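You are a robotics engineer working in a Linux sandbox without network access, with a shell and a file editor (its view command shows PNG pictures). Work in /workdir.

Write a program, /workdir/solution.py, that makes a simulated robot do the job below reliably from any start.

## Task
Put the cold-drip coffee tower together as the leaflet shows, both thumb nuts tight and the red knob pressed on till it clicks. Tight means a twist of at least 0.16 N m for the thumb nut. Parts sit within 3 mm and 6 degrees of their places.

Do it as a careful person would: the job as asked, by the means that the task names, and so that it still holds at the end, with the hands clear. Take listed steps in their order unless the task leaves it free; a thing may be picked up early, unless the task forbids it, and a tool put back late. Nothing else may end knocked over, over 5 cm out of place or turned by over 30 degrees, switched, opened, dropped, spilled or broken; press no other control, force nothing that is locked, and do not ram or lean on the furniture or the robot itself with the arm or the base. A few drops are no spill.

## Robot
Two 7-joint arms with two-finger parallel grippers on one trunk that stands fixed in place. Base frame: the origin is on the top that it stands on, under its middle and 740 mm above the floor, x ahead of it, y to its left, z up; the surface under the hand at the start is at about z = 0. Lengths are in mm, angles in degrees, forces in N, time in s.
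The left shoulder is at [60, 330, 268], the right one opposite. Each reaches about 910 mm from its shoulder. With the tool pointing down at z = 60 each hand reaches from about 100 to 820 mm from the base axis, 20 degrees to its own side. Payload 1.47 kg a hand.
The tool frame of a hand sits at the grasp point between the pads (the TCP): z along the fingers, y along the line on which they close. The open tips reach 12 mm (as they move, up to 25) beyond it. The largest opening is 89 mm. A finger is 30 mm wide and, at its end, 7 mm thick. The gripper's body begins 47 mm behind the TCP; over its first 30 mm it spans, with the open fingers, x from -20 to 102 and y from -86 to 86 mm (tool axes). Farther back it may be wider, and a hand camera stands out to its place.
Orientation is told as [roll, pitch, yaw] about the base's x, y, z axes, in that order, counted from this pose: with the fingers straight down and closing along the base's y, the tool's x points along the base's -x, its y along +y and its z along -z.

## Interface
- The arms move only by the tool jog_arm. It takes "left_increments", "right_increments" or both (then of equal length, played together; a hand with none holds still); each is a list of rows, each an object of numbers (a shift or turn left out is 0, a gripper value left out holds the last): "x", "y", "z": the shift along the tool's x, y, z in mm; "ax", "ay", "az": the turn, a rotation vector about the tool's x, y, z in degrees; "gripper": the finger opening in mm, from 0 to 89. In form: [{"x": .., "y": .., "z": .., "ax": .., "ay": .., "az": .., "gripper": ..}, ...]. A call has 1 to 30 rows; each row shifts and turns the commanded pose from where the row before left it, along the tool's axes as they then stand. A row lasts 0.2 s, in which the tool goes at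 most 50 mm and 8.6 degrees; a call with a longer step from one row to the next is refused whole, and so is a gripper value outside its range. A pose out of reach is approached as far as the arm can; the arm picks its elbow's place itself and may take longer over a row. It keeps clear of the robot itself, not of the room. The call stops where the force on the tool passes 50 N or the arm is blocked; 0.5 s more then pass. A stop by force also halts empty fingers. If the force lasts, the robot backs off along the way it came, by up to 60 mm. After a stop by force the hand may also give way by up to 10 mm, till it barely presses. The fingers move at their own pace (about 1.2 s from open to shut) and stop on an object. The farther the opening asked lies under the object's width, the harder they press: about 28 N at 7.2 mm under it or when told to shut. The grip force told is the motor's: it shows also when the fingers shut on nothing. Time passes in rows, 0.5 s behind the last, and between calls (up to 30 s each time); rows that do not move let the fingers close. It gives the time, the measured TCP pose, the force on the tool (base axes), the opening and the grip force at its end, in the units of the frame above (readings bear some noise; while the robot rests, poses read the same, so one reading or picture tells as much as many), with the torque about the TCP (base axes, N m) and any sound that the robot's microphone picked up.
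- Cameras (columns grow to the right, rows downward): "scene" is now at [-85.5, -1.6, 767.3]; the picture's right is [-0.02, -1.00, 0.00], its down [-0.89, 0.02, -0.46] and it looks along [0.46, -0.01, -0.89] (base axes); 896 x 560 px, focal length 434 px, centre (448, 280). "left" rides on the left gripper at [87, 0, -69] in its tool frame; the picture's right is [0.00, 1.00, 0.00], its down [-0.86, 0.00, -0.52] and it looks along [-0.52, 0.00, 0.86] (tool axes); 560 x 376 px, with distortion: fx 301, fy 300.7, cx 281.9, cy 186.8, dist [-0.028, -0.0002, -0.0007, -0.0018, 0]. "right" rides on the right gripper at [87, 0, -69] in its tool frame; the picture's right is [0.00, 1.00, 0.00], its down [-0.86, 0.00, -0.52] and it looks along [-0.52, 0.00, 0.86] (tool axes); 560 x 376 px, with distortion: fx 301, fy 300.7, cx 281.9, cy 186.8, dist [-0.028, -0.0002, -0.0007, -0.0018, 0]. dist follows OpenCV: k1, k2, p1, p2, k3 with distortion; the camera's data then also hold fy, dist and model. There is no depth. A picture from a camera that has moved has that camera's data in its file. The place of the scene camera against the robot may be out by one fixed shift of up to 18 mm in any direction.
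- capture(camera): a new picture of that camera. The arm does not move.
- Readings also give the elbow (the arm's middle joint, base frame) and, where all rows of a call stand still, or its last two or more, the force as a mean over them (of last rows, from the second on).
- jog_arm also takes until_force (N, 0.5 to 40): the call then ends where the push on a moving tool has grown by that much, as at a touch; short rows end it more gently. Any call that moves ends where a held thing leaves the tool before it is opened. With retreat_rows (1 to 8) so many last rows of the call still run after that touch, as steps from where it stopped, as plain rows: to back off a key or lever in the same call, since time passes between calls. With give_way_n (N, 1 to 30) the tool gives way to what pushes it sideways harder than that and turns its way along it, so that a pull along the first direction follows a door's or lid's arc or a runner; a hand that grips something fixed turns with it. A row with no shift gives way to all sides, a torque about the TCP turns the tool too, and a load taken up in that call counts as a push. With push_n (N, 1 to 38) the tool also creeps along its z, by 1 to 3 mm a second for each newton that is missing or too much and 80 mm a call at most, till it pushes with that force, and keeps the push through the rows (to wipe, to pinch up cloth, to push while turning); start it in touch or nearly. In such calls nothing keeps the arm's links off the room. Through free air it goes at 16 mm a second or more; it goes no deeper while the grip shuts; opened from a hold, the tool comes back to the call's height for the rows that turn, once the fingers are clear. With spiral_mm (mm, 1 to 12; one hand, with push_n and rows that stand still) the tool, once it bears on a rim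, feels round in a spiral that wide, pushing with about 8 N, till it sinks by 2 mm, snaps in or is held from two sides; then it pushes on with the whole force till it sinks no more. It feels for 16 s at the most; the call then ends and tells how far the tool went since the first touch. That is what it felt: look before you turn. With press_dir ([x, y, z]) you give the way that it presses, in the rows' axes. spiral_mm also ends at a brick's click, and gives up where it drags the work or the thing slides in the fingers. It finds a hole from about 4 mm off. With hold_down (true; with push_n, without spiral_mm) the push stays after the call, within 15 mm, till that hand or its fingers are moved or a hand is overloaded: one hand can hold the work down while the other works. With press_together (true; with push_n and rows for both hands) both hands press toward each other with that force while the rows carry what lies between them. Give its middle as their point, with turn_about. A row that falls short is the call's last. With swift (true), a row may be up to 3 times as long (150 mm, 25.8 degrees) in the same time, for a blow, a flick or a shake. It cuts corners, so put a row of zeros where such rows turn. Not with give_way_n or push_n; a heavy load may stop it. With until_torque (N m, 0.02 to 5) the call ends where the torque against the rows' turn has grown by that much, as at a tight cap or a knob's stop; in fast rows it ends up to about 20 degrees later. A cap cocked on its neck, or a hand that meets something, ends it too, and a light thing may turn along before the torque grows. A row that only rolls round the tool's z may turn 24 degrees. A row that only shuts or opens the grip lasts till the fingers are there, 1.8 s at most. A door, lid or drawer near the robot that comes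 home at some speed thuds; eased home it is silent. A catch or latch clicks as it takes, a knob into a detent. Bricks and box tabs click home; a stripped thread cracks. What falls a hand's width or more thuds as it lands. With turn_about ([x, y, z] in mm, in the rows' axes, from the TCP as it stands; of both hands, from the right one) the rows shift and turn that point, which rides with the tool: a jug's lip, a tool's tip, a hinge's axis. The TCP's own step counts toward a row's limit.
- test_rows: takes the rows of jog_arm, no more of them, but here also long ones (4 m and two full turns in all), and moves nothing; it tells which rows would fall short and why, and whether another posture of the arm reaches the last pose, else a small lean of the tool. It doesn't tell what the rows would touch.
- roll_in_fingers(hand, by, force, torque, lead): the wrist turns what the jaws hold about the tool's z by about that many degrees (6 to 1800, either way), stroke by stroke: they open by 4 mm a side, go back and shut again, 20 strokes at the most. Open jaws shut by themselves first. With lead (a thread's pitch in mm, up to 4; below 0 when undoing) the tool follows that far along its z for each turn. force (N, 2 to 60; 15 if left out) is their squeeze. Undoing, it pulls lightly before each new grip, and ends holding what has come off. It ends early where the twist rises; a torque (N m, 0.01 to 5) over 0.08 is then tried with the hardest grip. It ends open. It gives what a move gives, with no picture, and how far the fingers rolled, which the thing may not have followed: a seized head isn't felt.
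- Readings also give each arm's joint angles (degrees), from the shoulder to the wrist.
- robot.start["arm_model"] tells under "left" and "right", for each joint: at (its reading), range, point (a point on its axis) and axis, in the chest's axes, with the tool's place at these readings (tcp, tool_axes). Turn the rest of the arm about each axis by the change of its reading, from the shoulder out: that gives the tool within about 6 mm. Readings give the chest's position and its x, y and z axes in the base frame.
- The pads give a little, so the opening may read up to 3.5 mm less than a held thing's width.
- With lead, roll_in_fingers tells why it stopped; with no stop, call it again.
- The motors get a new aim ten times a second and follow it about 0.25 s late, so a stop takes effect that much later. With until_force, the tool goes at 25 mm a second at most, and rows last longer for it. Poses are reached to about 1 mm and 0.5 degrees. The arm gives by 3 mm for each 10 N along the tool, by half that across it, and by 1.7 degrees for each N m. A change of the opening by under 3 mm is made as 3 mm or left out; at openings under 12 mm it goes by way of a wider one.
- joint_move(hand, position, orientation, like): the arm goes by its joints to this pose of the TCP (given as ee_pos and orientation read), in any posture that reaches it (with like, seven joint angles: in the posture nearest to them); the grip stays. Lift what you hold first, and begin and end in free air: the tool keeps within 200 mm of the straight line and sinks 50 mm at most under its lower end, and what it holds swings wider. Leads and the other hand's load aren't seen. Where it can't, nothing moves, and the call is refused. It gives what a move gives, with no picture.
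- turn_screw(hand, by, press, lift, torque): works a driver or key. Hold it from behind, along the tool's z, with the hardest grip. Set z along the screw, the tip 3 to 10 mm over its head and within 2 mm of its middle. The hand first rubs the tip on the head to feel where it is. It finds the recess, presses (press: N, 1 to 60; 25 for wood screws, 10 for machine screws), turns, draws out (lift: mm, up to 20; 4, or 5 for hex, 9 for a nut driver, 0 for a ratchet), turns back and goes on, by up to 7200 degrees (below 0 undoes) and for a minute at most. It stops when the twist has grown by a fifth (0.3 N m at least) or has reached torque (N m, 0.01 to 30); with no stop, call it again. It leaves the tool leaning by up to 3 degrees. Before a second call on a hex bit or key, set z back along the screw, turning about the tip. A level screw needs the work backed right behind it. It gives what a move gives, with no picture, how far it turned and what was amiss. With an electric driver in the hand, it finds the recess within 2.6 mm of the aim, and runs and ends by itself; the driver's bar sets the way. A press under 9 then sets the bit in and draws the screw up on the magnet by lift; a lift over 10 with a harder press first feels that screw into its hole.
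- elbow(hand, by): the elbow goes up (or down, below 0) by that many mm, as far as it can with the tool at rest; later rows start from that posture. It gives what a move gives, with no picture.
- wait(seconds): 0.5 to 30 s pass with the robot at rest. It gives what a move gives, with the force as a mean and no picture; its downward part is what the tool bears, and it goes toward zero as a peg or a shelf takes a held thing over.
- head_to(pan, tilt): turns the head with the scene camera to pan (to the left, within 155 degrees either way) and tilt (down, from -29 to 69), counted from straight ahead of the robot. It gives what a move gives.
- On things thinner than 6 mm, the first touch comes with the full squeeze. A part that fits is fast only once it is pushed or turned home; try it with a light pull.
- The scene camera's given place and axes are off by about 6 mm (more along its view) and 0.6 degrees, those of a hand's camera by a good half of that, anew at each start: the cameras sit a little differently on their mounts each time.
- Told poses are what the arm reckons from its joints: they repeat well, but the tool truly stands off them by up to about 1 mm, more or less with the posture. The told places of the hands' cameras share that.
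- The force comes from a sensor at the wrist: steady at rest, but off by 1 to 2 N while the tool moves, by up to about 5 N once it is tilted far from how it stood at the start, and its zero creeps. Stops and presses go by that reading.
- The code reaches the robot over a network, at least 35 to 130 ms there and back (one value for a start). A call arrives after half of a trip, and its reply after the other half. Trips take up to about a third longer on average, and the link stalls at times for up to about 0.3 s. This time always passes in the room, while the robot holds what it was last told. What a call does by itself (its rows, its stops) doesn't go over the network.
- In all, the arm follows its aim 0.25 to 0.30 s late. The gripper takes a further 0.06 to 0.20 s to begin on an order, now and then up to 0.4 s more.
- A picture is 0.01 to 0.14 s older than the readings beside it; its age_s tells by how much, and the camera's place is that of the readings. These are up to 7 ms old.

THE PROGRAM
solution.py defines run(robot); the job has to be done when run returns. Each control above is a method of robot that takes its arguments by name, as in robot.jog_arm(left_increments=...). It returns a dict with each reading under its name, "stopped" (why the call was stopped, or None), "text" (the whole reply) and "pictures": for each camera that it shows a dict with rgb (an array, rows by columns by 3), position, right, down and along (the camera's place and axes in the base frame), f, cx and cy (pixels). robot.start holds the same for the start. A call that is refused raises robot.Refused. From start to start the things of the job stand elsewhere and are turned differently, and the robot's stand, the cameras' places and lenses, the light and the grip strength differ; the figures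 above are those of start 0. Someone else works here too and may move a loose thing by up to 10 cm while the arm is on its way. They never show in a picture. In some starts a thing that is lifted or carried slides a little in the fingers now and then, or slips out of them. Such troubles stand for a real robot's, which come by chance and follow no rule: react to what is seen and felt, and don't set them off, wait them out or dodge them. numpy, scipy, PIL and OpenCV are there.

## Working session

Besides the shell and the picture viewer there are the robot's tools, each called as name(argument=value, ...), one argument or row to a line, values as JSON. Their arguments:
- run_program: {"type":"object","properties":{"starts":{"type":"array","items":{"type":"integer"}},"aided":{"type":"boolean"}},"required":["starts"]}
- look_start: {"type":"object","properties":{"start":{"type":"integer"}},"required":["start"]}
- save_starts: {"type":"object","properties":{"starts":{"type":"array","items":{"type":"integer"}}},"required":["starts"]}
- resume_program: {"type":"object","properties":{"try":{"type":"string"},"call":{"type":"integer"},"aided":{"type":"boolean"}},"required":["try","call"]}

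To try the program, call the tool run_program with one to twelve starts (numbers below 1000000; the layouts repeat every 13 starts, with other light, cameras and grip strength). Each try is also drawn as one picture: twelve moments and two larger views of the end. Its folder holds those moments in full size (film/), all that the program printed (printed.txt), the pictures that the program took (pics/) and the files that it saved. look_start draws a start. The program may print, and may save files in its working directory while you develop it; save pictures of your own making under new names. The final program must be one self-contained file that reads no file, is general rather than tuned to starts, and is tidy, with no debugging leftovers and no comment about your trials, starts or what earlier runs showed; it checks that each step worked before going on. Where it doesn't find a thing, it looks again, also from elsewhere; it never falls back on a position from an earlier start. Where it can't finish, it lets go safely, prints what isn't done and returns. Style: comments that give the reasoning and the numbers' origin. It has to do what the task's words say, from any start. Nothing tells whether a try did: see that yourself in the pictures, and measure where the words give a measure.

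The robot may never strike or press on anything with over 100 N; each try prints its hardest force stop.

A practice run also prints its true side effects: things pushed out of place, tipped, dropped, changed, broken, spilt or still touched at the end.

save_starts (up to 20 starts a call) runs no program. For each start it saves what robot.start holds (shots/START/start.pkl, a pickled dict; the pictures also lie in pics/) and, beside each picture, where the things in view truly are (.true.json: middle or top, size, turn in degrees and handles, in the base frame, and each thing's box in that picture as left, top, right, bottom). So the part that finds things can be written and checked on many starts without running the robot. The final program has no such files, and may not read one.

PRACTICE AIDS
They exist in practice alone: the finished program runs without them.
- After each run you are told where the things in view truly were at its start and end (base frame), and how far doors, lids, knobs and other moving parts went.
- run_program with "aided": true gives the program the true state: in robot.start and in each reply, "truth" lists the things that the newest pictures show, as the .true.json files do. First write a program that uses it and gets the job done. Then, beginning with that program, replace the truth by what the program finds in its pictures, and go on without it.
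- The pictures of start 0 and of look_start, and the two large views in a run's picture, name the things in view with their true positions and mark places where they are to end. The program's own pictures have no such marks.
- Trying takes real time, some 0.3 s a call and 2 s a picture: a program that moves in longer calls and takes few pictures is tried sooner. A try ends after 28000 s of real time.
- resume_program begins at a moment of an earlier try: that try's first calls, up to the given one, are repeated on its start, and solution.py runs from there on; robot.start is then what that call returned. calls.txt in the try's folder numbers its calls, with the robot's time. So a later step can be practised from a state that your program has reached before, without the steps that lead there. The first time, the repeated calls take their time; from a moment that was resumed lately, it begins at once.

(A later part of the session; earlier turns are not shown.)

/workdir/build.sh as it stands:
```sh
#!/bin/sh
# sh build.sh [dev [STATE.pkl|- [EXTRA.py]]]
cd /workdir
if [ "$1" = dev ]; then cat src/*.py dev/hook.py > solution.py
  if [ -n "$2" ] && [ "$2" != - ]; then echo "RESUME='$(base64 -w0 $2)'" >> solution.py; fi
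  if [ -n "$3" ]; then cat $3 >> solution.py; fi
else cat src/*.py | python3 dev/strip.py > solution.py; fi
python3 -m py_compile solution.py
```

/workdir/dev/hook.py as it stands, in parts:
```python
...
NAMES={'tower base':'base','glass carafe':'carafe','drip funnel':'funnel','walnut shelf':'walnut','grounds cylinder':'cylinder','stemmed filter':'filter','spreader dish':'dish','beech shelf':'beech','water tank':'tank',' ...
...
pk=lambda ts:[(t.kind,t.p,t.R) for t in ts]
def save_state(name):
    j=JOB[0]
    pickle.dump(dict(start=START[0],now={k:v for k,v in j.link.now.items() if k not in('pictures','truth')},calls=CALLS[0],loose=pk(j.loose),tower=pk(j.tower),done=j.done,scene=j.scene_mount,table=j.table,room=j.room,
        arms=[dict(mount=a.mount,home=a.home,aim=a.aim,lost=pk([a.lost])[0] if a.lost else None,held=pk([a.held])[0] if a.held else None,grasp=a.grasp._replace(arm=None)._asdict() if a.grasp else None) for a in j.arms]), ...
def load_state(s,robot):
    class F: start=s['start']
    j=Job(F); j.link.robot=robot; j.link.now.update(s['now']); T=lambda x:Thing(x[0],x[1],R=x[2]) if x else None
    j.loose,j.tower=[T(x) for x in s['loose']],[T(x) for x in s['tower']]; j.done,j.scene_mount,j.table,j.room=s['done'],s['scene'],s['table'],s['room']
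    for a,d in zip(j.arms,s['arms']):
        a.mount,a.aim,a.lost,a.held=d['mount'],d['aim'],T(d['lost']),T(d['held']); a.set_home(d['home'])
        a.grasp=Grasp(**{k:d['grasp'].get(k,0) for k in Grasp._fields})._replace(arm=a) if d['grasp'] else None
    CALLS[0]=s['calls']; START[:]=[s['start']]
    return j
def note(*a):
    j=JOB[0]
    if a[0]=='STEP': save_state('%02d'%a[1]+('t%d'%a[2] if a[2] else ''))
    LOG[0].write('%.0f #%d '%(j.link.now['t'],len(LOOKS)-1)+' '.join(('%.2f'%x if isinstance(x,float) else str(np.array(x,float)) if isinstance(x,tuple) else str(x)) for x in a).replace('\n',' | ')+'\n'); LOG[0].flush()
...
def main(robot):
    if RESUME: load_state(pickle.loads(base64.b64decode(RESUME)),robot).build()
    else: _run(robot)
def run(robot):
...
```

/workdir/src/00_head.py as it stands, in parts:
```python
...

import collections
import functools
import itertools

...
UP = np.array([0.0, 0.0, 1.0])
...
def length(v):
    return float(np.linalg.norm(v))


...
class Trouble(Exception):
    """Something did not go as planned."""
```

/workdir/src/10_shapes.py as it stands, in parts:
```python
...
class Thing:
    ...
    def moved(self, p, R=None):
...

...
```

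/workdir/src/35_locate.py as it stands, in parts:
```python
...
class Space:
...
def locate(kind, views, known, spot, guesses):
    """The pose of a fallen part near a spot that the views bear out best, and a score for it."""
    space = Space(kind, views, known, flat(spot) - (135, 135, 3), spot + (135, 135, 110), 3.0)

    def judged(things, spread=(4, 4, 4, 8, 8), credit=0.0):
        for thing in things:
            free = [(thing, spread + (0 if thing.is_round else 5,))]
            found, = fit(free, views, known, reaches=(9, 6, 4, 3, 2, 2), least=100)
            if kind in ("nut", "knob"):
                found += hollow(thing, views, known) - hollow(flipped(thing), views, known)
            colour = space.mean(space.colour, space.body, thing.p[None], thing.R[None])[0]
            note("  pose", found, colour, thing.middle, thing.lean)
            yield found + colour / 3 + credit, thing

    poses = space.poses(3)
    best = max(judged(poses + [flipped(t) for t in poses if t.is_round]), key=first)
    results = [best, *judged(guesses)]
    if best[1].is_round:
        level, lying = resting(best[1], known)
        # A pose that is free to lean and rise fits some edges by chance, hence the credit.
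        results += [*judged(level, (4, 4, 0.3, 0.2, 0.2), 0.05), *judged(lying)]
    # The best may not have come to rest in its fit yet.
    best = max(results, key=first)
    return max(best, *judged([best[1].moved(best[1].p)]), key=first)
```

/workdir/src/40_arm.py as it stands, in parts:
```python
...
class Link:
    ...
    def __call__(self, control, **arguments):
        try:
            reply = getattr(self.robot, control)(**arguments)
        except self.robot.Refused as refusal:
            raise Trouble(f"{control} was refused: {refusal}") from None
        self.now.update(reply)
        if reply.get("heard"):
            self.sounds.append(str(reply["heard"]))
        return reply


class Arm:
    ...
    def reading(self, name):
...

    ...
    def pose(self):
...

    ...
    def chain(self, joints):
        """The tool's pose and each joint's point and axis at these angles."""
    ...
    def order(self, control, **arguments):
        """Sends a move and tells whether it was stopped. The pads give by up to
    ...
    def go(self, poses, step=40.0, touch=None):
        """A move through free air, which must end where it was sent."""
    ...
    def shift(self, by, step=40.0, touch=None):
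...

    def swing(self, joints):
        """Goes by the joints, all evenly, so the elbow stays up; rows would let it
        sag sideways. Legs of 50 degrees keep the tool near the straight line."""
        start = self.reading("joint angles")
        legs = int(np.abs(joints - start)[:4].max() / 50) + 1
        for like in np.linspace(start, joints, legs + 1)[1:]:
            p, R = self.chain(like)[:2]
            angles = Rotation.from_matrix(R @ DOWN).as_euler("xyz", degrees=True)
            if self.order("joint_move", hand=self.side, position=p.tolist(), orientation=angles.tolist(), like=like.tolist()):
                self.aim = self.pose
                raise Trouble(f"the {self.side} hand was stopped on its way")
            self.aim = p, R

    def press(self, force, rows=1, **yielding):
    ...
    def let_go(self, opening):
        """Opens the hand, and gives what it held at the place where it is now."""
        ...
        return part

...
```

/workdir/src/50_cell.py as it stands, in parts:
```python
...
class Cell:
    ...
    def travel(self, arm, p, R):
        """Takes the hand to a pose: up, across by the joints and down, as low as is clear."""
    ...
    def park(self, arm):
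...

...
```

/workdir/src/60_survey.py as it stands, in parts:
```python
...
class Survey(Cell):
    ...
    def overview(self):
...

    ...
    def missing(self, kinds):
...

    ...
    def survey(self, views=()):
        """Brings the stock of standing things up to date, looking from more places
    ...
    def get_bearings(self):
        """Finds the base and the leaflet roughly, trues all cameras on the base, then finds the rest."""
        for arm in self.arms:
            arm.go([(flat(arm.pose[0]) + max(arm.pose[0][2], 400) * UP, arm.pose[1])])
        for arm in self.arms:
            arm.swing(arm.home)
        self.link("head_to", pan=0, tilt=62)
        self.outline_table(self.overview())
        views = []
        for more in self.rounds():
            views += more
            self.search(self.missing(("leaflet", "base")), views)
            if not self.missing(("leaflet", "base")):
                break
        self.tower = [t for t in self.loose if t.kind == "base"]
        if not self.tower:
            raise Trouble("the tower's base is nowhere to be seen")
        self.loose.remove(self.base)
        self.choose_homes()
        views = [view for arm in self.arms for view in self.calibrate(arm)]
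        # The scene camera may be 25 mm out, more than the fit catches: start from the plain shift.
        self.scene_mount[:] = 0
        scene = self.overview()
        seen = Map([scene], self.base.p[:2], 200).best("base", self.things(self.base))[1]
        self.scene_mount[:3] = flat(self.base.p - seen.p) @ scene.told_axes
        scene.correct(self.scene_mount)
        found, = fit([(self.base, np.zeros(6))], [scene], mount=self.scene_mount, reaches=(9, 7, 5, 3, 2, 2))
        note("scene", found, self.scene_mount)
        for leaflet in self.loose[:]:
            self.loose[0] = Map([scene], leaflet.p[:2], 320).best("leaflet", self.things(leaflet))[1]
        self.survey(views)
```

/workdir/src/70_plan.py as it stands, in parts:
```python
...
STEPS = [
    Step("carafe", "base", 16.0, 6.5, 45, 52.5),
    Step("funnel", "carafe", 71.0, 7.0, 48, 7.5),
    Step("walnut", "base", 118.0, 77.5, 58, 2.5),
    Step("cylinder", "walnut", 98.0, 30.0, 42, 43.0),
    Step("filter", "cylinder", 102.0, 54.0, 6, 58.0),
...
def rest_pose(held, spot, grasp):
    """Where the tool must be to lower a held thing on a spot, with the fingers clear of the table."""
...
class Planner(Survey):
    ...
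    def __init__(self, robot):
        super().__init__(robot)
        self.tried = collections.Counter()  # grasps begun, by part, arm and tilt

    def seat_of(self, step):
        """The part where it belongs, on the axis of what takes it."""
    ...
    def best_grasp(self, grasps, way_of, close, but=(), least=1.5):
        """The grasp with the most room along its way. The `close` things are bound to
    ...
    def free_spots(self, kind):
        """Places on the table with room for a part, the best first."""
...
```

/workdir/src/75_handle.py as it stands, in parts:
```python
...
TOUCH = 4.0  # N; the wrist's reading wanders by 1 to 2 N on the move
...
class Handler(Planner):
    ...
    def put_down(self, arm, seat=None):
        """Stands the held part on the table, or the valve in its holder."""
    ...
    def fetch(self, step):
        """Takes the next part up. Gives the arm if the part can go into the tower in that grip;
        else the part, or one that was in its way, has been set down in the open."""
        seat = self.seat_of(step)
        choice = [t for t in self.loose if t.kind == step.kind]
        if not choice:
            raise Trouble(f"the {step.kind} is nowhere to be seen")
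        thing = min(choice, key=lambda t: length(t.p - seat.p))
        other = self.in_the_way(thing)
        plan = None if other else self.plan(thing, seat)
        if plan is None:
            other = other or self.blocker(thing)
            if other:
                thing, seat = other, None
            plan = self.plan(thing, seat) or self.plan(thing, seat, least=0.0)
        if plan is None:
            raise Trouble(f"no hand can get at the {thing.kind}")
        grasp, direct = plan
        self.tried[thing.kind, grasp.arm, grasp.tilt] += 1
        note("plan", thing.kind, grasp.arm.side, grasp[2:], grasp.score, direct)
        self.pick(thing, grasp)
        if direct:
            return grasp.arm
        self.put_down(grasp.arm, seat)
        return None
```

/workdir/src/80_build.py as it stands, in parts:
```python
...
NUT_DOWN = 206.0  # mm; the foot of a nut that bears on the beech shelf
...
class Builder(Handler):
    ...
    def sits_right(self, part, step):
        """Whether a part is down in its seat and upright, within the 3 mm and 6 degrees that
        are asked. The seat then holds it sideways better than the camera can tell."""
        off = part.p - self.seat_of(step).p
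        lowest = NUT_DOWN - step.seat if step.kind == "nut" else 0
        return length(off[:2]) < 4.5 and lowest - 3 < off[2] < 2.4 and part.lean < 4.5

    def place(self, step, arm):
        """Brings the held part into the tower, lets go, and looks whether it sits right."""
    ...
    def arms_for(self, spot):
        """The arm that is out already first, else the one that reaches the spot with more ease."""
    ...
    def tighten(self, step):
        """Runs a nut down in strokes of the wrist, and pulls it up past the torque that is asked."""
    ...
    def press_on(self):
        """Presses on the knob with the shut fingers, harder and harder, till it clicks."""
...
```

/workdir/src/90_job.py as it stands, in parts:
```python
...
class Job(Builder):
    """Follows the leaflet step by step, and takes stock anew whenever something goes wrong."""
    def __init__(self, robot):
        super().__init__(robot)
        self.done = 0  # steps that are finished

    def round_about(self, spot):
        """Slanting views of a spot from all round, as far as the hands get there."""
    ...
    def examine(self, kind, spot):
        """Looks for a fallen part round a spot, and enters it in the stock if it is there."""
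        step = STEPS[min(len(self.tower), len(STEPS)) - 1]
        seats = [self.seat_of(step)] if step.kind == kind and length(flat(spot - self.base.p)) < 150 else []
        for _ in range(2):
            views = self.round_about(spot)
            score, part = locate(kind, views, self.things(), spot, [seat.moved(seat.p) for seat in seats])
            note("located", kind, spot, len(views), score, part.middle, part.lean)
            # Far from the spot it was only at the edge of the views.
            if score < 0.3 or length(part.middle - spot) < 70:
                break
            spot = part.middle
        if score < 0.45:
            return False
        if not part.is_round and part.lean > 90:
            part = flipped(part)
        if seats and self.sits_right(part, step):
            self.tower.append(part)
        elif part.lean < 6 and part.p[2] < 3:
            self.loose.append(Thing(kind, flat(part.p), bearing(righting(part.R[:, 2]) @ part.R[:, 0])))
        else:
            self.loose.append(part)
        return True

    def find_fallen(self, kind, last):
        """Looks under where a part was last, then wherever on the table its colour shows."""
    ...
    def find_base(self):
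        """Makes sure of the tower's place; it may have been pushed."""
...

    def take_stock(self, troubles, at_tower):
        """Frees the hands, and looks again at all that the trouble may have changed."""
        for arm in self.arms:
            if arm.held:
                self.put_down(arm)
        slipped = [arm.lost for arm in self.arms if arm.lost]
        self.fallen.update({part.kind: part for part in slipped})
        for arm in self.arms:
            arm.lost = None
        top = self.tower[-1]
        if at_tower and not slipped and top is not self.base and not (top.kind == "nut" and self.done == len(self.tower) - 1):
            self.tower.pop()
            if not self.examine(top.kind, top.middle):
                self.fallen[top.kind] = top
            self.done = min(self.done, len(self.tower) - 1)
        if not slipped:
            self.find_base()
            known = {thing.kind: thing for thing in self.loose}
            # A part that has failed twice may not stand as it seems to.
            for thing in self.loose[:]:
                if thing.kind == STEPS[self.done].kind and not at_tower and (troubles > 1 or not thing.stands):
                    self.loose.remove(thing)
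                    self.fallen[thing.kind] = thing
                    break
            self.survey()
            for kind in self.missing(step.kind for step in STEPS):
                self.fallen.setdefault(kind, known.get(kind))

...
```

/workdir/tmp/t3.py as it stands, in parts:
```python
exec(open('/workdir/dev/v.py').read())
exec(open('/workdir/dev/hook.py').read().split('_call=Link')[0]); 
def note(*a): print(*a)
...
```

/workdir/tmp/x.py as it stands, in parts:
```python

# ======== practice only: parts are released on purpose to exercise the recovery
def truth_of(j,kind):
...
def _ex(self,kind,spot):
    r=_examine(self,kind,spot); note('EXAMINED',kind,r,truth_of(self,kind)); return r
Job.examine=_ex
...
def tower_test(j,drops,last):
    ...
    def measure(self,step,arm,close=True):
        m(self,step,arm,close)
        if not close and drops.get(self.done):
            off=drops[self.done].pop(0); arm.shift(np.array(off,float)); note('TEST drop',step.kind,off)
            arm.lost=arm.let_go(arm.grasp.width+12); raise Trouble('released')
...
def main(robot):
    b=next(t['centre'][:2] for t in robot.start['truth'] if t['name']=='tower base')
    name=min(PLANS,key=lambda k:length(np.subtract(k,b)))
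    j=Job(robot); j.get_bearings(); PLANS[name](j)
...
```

```bash
cd /workdir; python3 - <<'E'
def sub(f,a,b):
    f='src/'+f; s=open(f).read(); assert s.count(a)==1,(f,a,s.count(a)); open(f,'w').write(s.replace(a,b))
sub('00_head.py','''    """Something did not go as planned."""
''','''    """Something did not go as planned."""


class Refusal(Trouble):
    """The robot would not take an order; nothing has moved."""
''')
sub('40_arm.py','raise Trouble(f"{control} was refused','raise Refusal(f"{control} was refused')
sub('40_arm.py','''            if self.order("joint_move", hand=self.side, position=p.tolist(), orientation=angles.tolist(), like=like.tolist()):
                self.aim = self.pose
                raise Trouble(f"the {self.side} hand was stopped on its way")
            self.aim = p, R
''','''            try:
                stopped = self.order("joint_move", hand=self.side, position=p.tolist(),
                                     orientation=angles.tolist(), like=like.tolist())
            except Refusal:
                # The robot's own planner found no way; rows can follow the one that was checked here.
                note("refused", self.reading("joint angles"), like)
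                self.go([self.chain(joints)[:2] for joints in np.linspace(self.reading("joint angles"), like, 12)[1:]])
                continue
            self.aim = self.pose if stopped else (p, R)
            if stopped:
                raise Trouble(f"the {self.side} hand was stopped on its way")
''')
sub('35_locate.py','''    results = [best, *judged(guesses)]
''','''    # A pose that is free to lean and rise fits some edges by chance, hence the credit for those that aren't.
    results = [best, *judged(guesses, (2, 2, 2, 1, 1), 0.05)]
''')
sub('35_locate.py','''        # A pose that is free to lean and rise fits some edges by chance, hence the credit.
''','')
sub('80_build.py','''        lowest = NUT_DOWN - step.seat if step.kind == "nut" else 0
        return length(off[:2]) < 4.5 and lowest - 3 < off[2] < 2.4 and part.lean < 4.5
''','''        # A nut may be anywhere down its thread, which also sets it straight.
        lowest, lean = (NUT_DOWN - step.seat, 15) if step.kind == "nut" else (0, 4.5)
        return length(off[:2]) < 4.5 and lowest - 3 < off[2] < 2.4 and part.lean < lean
''')
sub('70_plan.py','''  # grasps begun, by part, arm and tilt
''','''  # grasps begun, by part, arm and tilt
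        self.wanted = None  # the loose part that a hand last went for
''')
sub('75_handle.py','''        if plan is None:
            raise Trouble(f"no hand can get at''','''        self.wanted = thing
        if plan is None:
            raise Trouble(f"no hand can get at''')
f='src/90_job.py'; s=open(f).read()
s=s.replace('''        self.done = 0  # steps that are finished
''','''        self.done = 0  # steps that are finished
        self.at_tower = False  # whether the work in hand may have disturbed the tower
''')
s=s.replace('''            views = self.round_about(spot)
''','''            views = self.round_about(spot)
            if len(views) < 2:
                return False
''')
i=s.index('    def take_stock(')
s=s[:i]+'''    def take_stock(self, troubles):
        """Frees the hands, and looks again at all that the trouble may have changed."""
        for arm in self.arms:
            if arm.held:
                self.put_down(arm)
        slipped = [arm.lost for arm in self.arms if arm.lost]
        for arm in self.arms:
            arm.lost = None
        if slipped:
            self.fallen.update({part.kind: part for part in slipped})
            return
        self.find_base()
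        top = self.tower[-1]
        is_fast = top is self.base or top.kind == "nut" and self.done == len(self.tower) - 1
        if self.at_tower and not is_fast:
            self.tower.pop()
            if not self.examine(top.kind, top.middle):
                self.fallen[top.kind] = top
            self.done = min(self.done, len(self.tower) - 1)
        # A part that has failed twice may not stand as it seems to.
        if self.wanted in self.loose and (troubles > 1 or not self.wanted.stands):
            self.loose.remove(self.wanted)
            self.fallen[self.wanted.kind] = self.wanted
        known = {thing.kind: thing for thing in self.loose}
        self.survey()
        for kind in self.missing(step.kind for step in STEPS):
            self.fallen.setdefault(kind, known.get(kind))

    def advance(self, step):
        """Does the next thing toward a step, and tells whether the step is finished."""
        self.at_tower = False
        for kind, last in list(self.fallen.items()):
            self.find_fallen(kind, last)
            del self.fallen[kind]
        if len(self.tower) - 1 == self.done:
            self.link.sounds.clear()
            arm = self.fetch(step)
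            if not arm:
                return False
            self.at_tower = True
            self.place(step, arm)
        self.at_tower = True
        if step.kind == "nut":
            self.tighten(step)
        if step.kind == "knob" and "snap" not in self.link.sounds:
            self.press_on()
        return True

    def prepare(self):
        """Gets its bearings, afresh if that fails. Tells whether it has them."""
        for _ in range(3):
            try:
                self.get_bearings()
                return True
            except Trouble as trouble:
                note("TROUBLE", trouble)
                print(f"Looking round: {trouble}.")
        return False

    def build(self):
        """Goes through the steps; it gives up on one after six troubles or twelve grasps."""
        troubles, troubled = collections.Counter(), False
        while self.done < len(STEPS) and troubles[self.done] < 6 and sum(self.tried.values()) < 12:
            note("STEP", self.done, troubles[self.done])
            try:
                if troubled:
                    self.take_stock(troubles[self.done])
                    troubled = False
                if self.advance(STEPS[self.done]):
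                    self.done += 1
                    self.tried.clear()
            except Trouble as trouble:
                note("TROUBLE", trouble, self.link.sounds)
                print(f"At the {STEPS[self.done].kind}: {trouble}.")
                troubles[self.done] += 1
                troubled = True

    def stand_clear(self):
        """Sets down what a hand still holds, if need be right under it, and parks both hands."""
        for arm in self.arms_for(np.zeros(3)):
            with contextlib.suppress(Trouble):
                if arm.held:
                    self.put_down(arm)
            with contextlib.suppress(Trouble):
                if arm.held:
                    arm.shift(-arm.pose[0][2] * UP, step=5, touch=TOUCH)
                    arm.let_go(arm.grasp.width + 12)
                    arm.shift(60 * UP, step=15)
            try:
                self.park(arm)
            except Trouble as trouble:
                print(f"Not parked: {trouble}.")


def run(robot):
    job = Job(robot)
    if job.prepare():
        job.build()
    job.stand_clear()
    left = [step.kind for step in STEPS[job.done:]]
    print(f"Not done: {', '.join(left)}." if left else "The tower is built, both nuts are tight and the knob has clicked.")
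'''
open(f,'w').write(s)
sub('00_head.py','import collections\n','import collections\nimport contextlib\n')
sub('60_survey.py','''then finds the rest."""
        for arm in self.arms:
''','''then finds the rest."""
        self.loose, self.tower, self.scene_mount[:] = [], [], 0
        for arm in self.arms:
            arm.mount[:] = 0
''')
sub('60_survey.py','''        self.scene_mount[:] = 0
        scene = self.overview()''','''        scene = self.overview()''')
s=open('dev/hook.py').read()
s=s.replace('''    if RESUME: load_state(pickle.loads(base64.b64decode(RESUME)),robot).build()
''','''    if RESUME: j=load_state(pickle.loads(base64.b64decode(RESUME)),robot); j.build(); j.stand_clear(); print('done',j.done)
''').replace("done=j.done,","done=j.done,fallen={k:v and pk([v])[0] for k,v in j.fallen.items()},").replace("    CALLS[0]=s['calls']","    j.fallen={k:T(v) for k,v in s.get('fallen',{}).items()}; j.fallen.update({a.lost.kind:a.lost for a in j.arms if a.lost})\n    for a in j.arms: a.lost=None\n    CALLS[0]=s['calls']")
open('dev/hook.py','w').write(s)
E
sed -n '/def get_bearings/,/head_to/p' src/60_survey.py
```

```text
    def get_bearings(self):
        """Finds the base and the leaflet roughly, trues all cameras on the base, then finds the rest."""
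        self.loose, self.tower, self.scene_mount[:] = [], [], 0
        for arm in self.arms:
            arm.mount[:] = 0
            arm.go([(flat(arm.pose[0]) + max(arm.pose[0][2], 400) * UP, arm.pose[1])])
        for arm in self.arms:
            arm.swing(arm.home)
        self.link("head_to", pan=0, tilt=62)
```

```bash
cd /workdir; sed -i 's/for arm in self.arms_for(np.zeros(3)):/for arm in sorted(self.arms, key=lambda arm: arm.is_parked):/' src/90_job.py; cat > dev/x_drop.py <<'E'


# ======== practice only: parts are released on purpose to exercise the recovery
def truth_of(j,kind):
    return [(t['centre'],t['tilt'],t['yaw']) for t in j.link.now.get('truth') or [] if NAMES.get(t['name'])==kind]
_examine=Job.examine
def _ex(self,kind,spot):
    r=_examine(self,kind,spot); note('EXAMINED',kind,r,truth_of(self,kind)); return r
Job.examine=_ex
def table_test(todo):
    pick=Job.pick
    def _pick(j,thing,g):
        pick(j,thing,g); arm=g.arm; kind=thing.kind
        if j.done not in todo: return
        tilt=g.tilt+todo.pop(j.done)
        for h,spot in itertools.product((40,90,140),j.free_spots(kind)[:12]):
            gs=[g._replace(tilt=tilt,camera=c,opening=g.width+20) for c in range(0,360,30)]
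            at=lambda q:(rest_pose(arm.held,spot,q)[0]+h*UP,rest_pose(arm.held,spot,q)[1])
            d=j.best_grasp(gs,lambda q:[at(q)],[])
            if d.score>5: break
        else: return
        note('TEST',kind,tilt,h,spot); j.travel(arm,*at(d))
        arm.lost=arm.let_go(g.width+25); raise Trouble('released')
    Job.pick=_pick
def tower_test(drops):
    m=Job.measure
    def measure(self,step,arm,close=True):
        m(self,step,arm,close)
        if close and self.done in drops:
            off=drops.pop(self.done); arm.shift(np.array(off,float)); note('TEST drop',step.kind,off)
            arm.lost=arm.let_go(arm.grasp.width+12); raise Trouble('released')
    Job.measure=measure
def stop_after(last):
    adv=Job.advance
    def advance(self,step):
        if self.done>last: raise SystemExit
        return adv(self,step)
    Job.advance=advance
_main=main
def main(robot):
    b=next((t['centre'][:2] for t in robot.start['truth'] if t['name']=='tower base'),(0,0))
    PLANS[min(PLANS,key=lambda k:length(np.subtract(k,b)))]()
    try: _main(robot)
    except SystemExit: pass
E
cat > tmp/plans.py <<'E'
PLANS={(350,20):lambda:table_test({0:70,2:40,4:40,6:100,7:110,10:40,12:110}),
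 (290,0):lambda:table_test({1:115,3:70,5:115,8:80,9:70,11:115,12:80}),
 (290,-49):lambda:(tower_test({0:(4,3,5),1:(5,-4,5),2:(0,3,5),3:(-4,4,5),4:(4,4,5),5:(-4,-4,5),6:(3,2,5)}),stop_after(6)),
 (340,189):lambda:tower_test({7:(1,1,0),9:(3,-3,5),10:(4,4,5),11:(-4,3,5),12:(1,1,0)})}
E
cat dev/x_drop.py tmp/plans.py > tmp/x.py; sh build.sh dev - tmp/x.py; python3 dev/t_plan.py 0 | cut -c1-300
```

```text
0 28s cara:l 9/4, funn:r 10/4, waln:l 9/2, cyli:l 10/8, filt:r(15) 9->370,180,z-0(14)lean0, filt:l 10/8, dish:l 10/8, beec:r 9/7, nut:l(-15) 9/8, nut:r 10/8, tank:r(-15) 9/8, valv:r 10/8, lid:l 10/8, knob:l 9/8
```

run_program(
  starts=[169,178,171,174],
  aided=true,
)

```text
start 169: the program ran to its end; ended at 835 s after 434 calls; force stops 0; side effects: none; picture: runs/019_start169/film.png
truly, at the start (base frame, mm): tower base middle [350.0, 20.0, 109.0], turned -1.0 degrees; glass carafe middle [299.0, 352.0, 31.0], turned 104.0 degrees; drip funnel middle [331.0, -118.0, 9.0], turned -163.0 degrees; walnut shelf middle [419.0, 277.0, 5.0], turned -105.0 degrees; grounds cylinder middle [365.0, 130.0, 29.0], turned -6.0 degrees; stemmed filter middle [88.0, 128.0, 36.0], turned -76.0 degrees; spreader dish middle [197.0, -19.0, 8.0], turned -46.0 degrees; beech shelf middle [294.0, -271.0, 5.0], turned -128.0 degrees; water tank middle [201.0, -282.0, 39.0], turned -125.0 degrees; drip valve middle [416.0, -207.0, 60.0], turned -115.0 degrees; tank lid middle [171.0, -132.0, 8.0], turned 64.0 degrees; thumb nut middle [152.0, 199.0, 9.0], turned 23.0 degrees; thumb nut middle [527.0, -265.0, 9.0], turned -122.0 degrees; valve knob middle [275.0, 144.0, 8.0], turned -122.0 degrees; leaflet middle [655.0, 76.0, 133.0], turned -100.0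 degrees; draining holder middle [433.0, -171.0, 16.0], turned -115.0 degrees
truly, at the end (base frame, mm): tower base middle [350.0, 20.0, 109.0], turned -1.0 degrees; glass carafe middle [350.0, 21.0, 47.0], turned -14.0 degrees; drip funnel middle [351.0, 21.0, 80.0], turned -173.0 degrees; walnut shelf middle [349.0, 21.0, 123.0], turned 179.0 degrees; grounds cylinder middle [349.0, 21.0, 127.0], turned -16.0 degrees; stemmed filter middle [445.0, 223.0, 10.0], turned 112.0 degrees; spreader dish middle [197.0, -19.0, 8.0], turned -46.0 degrees; beech shelf middle [294.0, -271.0, 5.0], turned -128.0 degrees; water tank middle [201.0, -282.0, 39.0], turned -125.0 degrees; drip valve middle [416.0, -207.0, 60.0], turned -115.0 degrees; tank lid middle [171.0, -132.0, 8.0], turned 64.0 degrees; thumb nut middle [152.0, 199.0, 9.0], turned 23.0 degrees; thumb nut middle [527.0, -265.0, 9.0], turned -122.0 degrees; valve knob middle [275.0, 144.0, 8.0], turned -122.0 degrees
At the carafe: released.
At the walnut: released.
At the filter: released.
At the filter: the right hand has no clear way.
At the filter: the right hand has no clear way.
At the filter: the right hand has no clear way.
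At the filter: the right hand has no clear way.
At the filter: the right hand has no clear way.
Not parked: the right hand has no clear way.
Not done: filter, dish, beech, nut, nut, tank, valve, lid, knob.

start 178: the program ran to its end; ended at 3632 s after 1966 calls; force stops 0; side effects: none; picture: runs/019_start178/film.png
truly, at the start (base frame, mm): tower base middle [290.0, 0.0, 109.0], turned -75.0 degrees; glass carafe middle [443.0, 50.0, 31.0], turned 20.0 degrees; drip funnel middle [115.0, -44.0, 9.0], turned 168.0 degrees; walnut shelf middle [315.0, 269.0, 5.0], turned 77.0 degrees; grounds cylinder middle [440.0, 208.0, 29.0], turned -143.0 degrees; stemmed filter middle [220.0, 242.0, 36.0], turned -150.0 degrees; spreader dish middle [124.0, 68.0, 8.0], turned -1.0 degrees; beech shelf middle [271.0, -192.0, 5.0], turned -105.0 degrees; water tank middle [121.0, -200.0, 39.0], turned 113.0 degrees; drip valve middle [433.0, -235.0, 60.0], turned -81.0 degrees; tank lid middle [105.0, -147.0, 8.0], turned -138.0 degrees; thumb nut middle [351.0, -323.0, 9.0], turned -159.0 degrees; thumb nut middle [117.0, 122.0, 9.0], turned 9.0 degrees; valve knob middle [397.0, -49.0, 8.0], turned 158.0 degrees; draining holder middle [427.0, -195.0, 16.0], turned -81.0 degrees; leaflet middle [639.0, 82.0, 133.0], turned -95.0 degrees
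truly, at the end (base frame, mm): tower base middle [291.0, 1.0, 109.0], turned -76.0 degrees; glass carafe middle [290.0, 0.0, 47.0], turned 49.0 degrees; drip funnel middle [291.0, -1.0, 80.0], turned -172.0 degrees; walnut shelf middle [291.0, 0.0, 123.0], turned -76.0 degrees; grounds cylinder middle [292.0, 0.0, 127.0], turned 143.0 degrees; stemmed filter middle [292.0, -1.0, 138.0], turned -180.0 degrees; spreader dish middle [292.0, 0.0, 158.0], turned -51.0 degrees; beech shelf middle [291.0, 0.0, 201.0], turned -76.0 degrees; water tank middle [290.0, 0.0, 225.0], turned 125.0 degrees; drip valve middle [291.0, 0.0, 232.0], turned -70.0 degrees; tank lid middle [290.0, 0.0, 265.0], turned -116.0 degrees; thumb nut middle [276.0, 57.0, 215.0], turned -138.0 degrees; thumb nut middle [305.0, -56.0, 215.0], turned 82.0 degrees; valve knob middle [291.0, 0.0, 284.0], turned 176.0 degrees
At the funnel: the left hand met something on its way.
At the cylinder: released.
At the dish: the right hand met something on its way.
At the nut: the right hand met something on its way.
At the nut: the nut doesn't seem to sit right.
At the tank: released.
At the valve: the valve doesn't show where it was expected.
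At the valve: the valve doesn't show where it was expected.
At the lid: released.
At the knob: released.
At the knob: the knob doesn't seem to sit right.
At the knob: the knob doesn't seem to sit right.
The tower is built, both nuts are tight and the knob has clicked.

start 171: the program ran to its end; ended at 1247 s after 670 calls; force stops 0; side effects: none; picture: runs/019_start171/film.png
truly, at the start (base frame, mm): tower base middle [290.0, -49.0, 109.0], turned -78.0 degrees; glass carafe middle [382.0, 110.0, 31.0], turned 47.0 degrees; drip funnel middle [350.0, 250.0, 9.0], turned -114.0 degrees; walnut shelf middle [517.0, 233.0, 5.0], turned 141.0 degrees; grounds cylinder middle [155.0, 163.0, 29.0], turned 25.0 degrees; stemmed filter middle [235.0, 158.0, 36.0], turned -159.0 degrees; spreader dish middle [77.0, -85.0, 8.0], turned 74.0 degrees; beech shelf middle [288.0, -239.0, 5.0], turned -101.0 degrees; water tank middle [239.0, -224.0, 39.0], turned 38.0 degrees; drip valve middle [382.0, -288.0, 60.0], turned -89.0 degrees; tank lid middle [126.0, -209.0, 8.0], turned 131.0 degrees; thumb nut middle [436.0, -104.0, 9.0], turned -25.0 degrees; thumb nut middle [235.0, -370.0, 9.0], turned -43.0 degrees; valve knob middle [428.0, -153.0, 8.0], turned -4.0 degrees; leaflet middle [619.0, -145.0, 133.0], turned -85.0 degrees; draining holder middle [381.0, -248.0, 16.0], turned -89.0 degrees
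truly, at the end (base frame, mm): tower base middle [290.0, -49.0, 109.0], turned -78.0 degrees; glass carafe middle [290.0, -50.0, 47.0], turned 60.0 degrees; drip funnel middle [289.0, -51.0, 80.0], turned 90.0 degrees; walnut shelf middle [290.0, -49.0, 123.0], turned 102.0 degrees; grounds cylinder middle [291.0, -49.0, 127.0], turned -20.0 degrees; spreader dish middle [292.0, -48.0, 158.0], turned 85.0 degrees; beech shelf middle [291.0, -50.0, 201.0], turned -78.0 degrees; water tank middle [401.0, 121.0, 39.0], turned 94.0 degrees; drip valve middle [382.0, -288.0, 60.0], turned -89.0 degrees; tank lid middle [126.0, -209.0, 8.0], turned 131.0 degrees; thumb nut middle [436.0, -104.0, 9.0], turned -25.0 degrees; thumb nut middle [235.0, -370.0, 9.0], turned -43.0 degrees; valve knob middle [428.0, -153.0, 8.0], turned -4.0 degrees; draining holder middle [381.0, -248.0, 16.0], turned -89.0 degrees; leaflet middle [619.0, -145.0, 133.0], turned -85.0 degrees
At the carafe: released.
At the funnel: released.
At the walnut: released.
At the cylinder: released.
At the filter: released.
At the dish: released.
At the dish: the dish slipped out of the fingers.
At the beech: released.

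start 174: the program ran to its end; ended at 2419 s after 1346 calls; force stops 0; side effects: none; picture: runs/019_start174/film.png
truly, at the start (base frame, mm): tower base middle [339.0, 189.0, 109.0], turned -88.0 degrees; drip funnel middle [225.0, 271.0, 9.0], turned 179.0 degrees; walnut shelf middle [464.0, 215.0, 5.0], turned 104.0 degrees; grounds cylinder middle [488.0, 489.0, 29.0], turned -30.0 degrees; stemmed filter middle [370.0, 462.0, 36.0], turned -168.0 degrees; spreader dish middle [288.0, 372.0, 8.0], turned -132.0 degrees; beech shelf middle [287.0, -55.0, 5.0], turned -78.0 degrees; water tank middle [364.0, 364.0, 39.0], turned -112.0 degrees; drip valve middle [388.0, -30.0, 60.0], turned -92.0 degrees; tank lid middle [134.0, -65.0, 8.0], turned -25.0 degrees; thumb nut middle [459.0, 97.0, 9.0], turned 6.0 degrees; thumb nut middle [147.0, 233.0, 9.0], turned -125.0 degrees; valve knob middle [57.0, 129.0, 8.0], turned -98.0 degrees; draining holder middle [389.0, 10.0, 16.0], turned -92.0 degrees; leaflet middle [659.0, 146.0, 133.0], turned -82.0 degrees
truly, at the end (base frame, mm): 
At the nut: released.
At the nut: the fingers didn't close on the nut.
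At the nut: the nut isn't down on the shelf.
At the tank: released.
At the valve: released.
At the lid: released.
At the knob: released.
At the knob: no hand can get at the knob.
At the knob: no hand can get at the knob.
At the knob: no hand can get at the knob.
At the knob: no hand can get at the knob.
At the knob: no hand can get at the knob.
Not done: knob.
```

```bash
cd /workdir; cat > dev/lg.sh <<'E'
#!/bin/sh
# lg.sh RUN [FROM [TO]]: the log without the bulk
grep -v -E '^[0-9]+ #[0-9]+ (found|refined|  pose|  line|stroke|tower|in hand|onto|valve|calibrated|scene) ' /workdir/runs/$1*/log.txt | awk -v a=${2:-0} -v b=${3:-99999} '$1>=a && $1<=b' | tr -s ' ' | cut -c1-${W:-150}
E
sh dev/lg.sh 019_start169
```

```text
130 #23 STEP 0 0
130 #23 plan carafe left [ 0. 0. 45. 10. 65.] 9.05 True
158 #25 hover 0.66 [298.03 352.19 0.08] 0.00
169 #26 held 0.58 [-0.87 0.06 75.77] 0.38 44.40
172 #26 TEST carafe 70 40 [280. 270. 0.]
177 #26 refused [-37.9 -47. 0.6 166.3 24.8 87.3 -68.7] [ -69.05 -45.13 0. 173.74 48.9 104.42 -141.19]
183 #26 TROUBLE released []
183 #26 STEP 0 1
225 #30 located carafe [279.83 270.2 20. ] 4 0.66809785 [300.26 219.47 31.93] 0.16
225 #30 EXAMINED carafe True [([300.0, 219.0, 31.0], 0, 26.0)]
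225 #30 plan carafe right [ 0. 0. 45. 70. 65.] 9.06 True
265 #32 hover 0.61 [300.04 218.44 -0.11] 0.00
276 #33 held 0.56 [-0.37 0.06 76.13] 0.40 44.40
279 #33 place [ 0. 0. 45. 30. 57.] 4.24
314 #35 down True 3.93 [349.1 20.3 96. ] [-0.6 -0.2 -0.5]
320 #35 down True -0.07 [349.4 20.1 92. ] [-0.9 -0.6 0.8]
329 #36 check 0.56 [ 0.13 0.02 16.12] 0.16
329 #36 STEP 1 0
329 #36 plan funnel right [ 0. 0. 48. 40. 68.] 9.60 True
338 #38 hover 0.87 [ 330.87 -118.72 -0.03] -0.00
348 #39 held 0.83 [-0.91 -0.24 31.42] -0.16 48.00
351 #39 place [ 0. 0. 48. 30. 60.] 4.20
377 #41 down True -0.37 [351.2 21.6 102.3] [-0.5 0. 0.7]
385 #42 check 0.93 [ 0.73 0.58 70.56] 0.62
385 #42 STEP 2 0
385 #42 plan walnut left [ 0. 0. 58. 75.18 78. ] 8.79 True
399 #44 hover 0.92 [418.55 277.1 0.06] 75.15
409 #45 held 0.87 [ 0.21 0.1 22.92] 0.03 58.00
412 #45 TEST walnut 40 40 [340. 300. 0.]
422 #45 TROUBLE released []
422 #45 STEP 2 1
443 #49 located walnut [339.85 299.58 20. ] 4 1.0146538 [361.48 278.04 5.09] 0.08
443 #49 EXAMINED walnut True [([361.0, 278.0, 5.0], 0, 134.0)]
443 #49 plan walnut left [ 0. 0. 58. -45.65 78. ] 9.03 True
455 #51 hover 0.86 [361.42 277.98 0.16] -45.68
466 #52 held 0.88 [-0.09 0.12 23.04] 0.05 58.00
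469 #52 place [ 0. 0. 58. -0.8 70. ] 2.13
506 #54 down True 0.79 [350.1 19.9 141.7] [-0.3 -0.1 -0.5]
513 #55 check 0.82 [ 0.78 -0.5 118.65] 0.59
513 #55 STEP 3 0
513 #55 plan cylinder left [ 0. 0. 42. 320. 62.] 9.65 True
520 #57 hover 0.87 [364.69 130.13 -0.12] -0.00
531 #58 held 0.88 [-0.76 0.17 67.12] -0.03 41.20
535 #58 place [ 0. 0. 42. 310. 54.] 7.94
559 #60 down True 26.27 [350.7 19.4 191.6] [-1. 0.1 -0.1]
565 #60 down True -0.83 [348.6 22.2 164.5] [ 0.7 -0.7 0. ]
572 #61 check 0.72 [-1.64 1.26 97.24] 0.25
572 #61 STEP 4 0
572 #61 plan filter right [ 15. 0. 6. 160. 26.] 8.99 False
598 #63 hover 0.88 [ 88.13 127.94 0.08] -0.00
608 #64 held 0.67 [-15.75 0.24 80.27] 14.93 6.00
611 #64 TEST filter 55 40 [370. 180. 0.]
621 #64 TROUBLE released []
621 #64 STEP 4 1
664 #69 located filter [369.63 179.63 20. ] 5 0.29878727 [472.27 259.17 117.65] 80.33
664 #69 EXAMINED filter False [([445.0, 223.0, 10.0], 102, 112.0)]
807 #85 EXAMINED filter False [([445.0, 223.0, 10.0], 102, 112.0)]
834 #87 TROUBLE the right hand has no clear way []
834 #87 STEP 4 2
834 #87 TROUBLE the right hand has no clear way []
834 #87 STEP 4 3
834 #87 TROUBLE the right hand has no clear way []
834 #87 STEP 4 4
834 #87 TROUBLE the right hand has no clear way []
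834 #87 STEP 4 5
834 #87 TROUBLE the right hand has no clear way []
834 #87 END cpu 218.17
```

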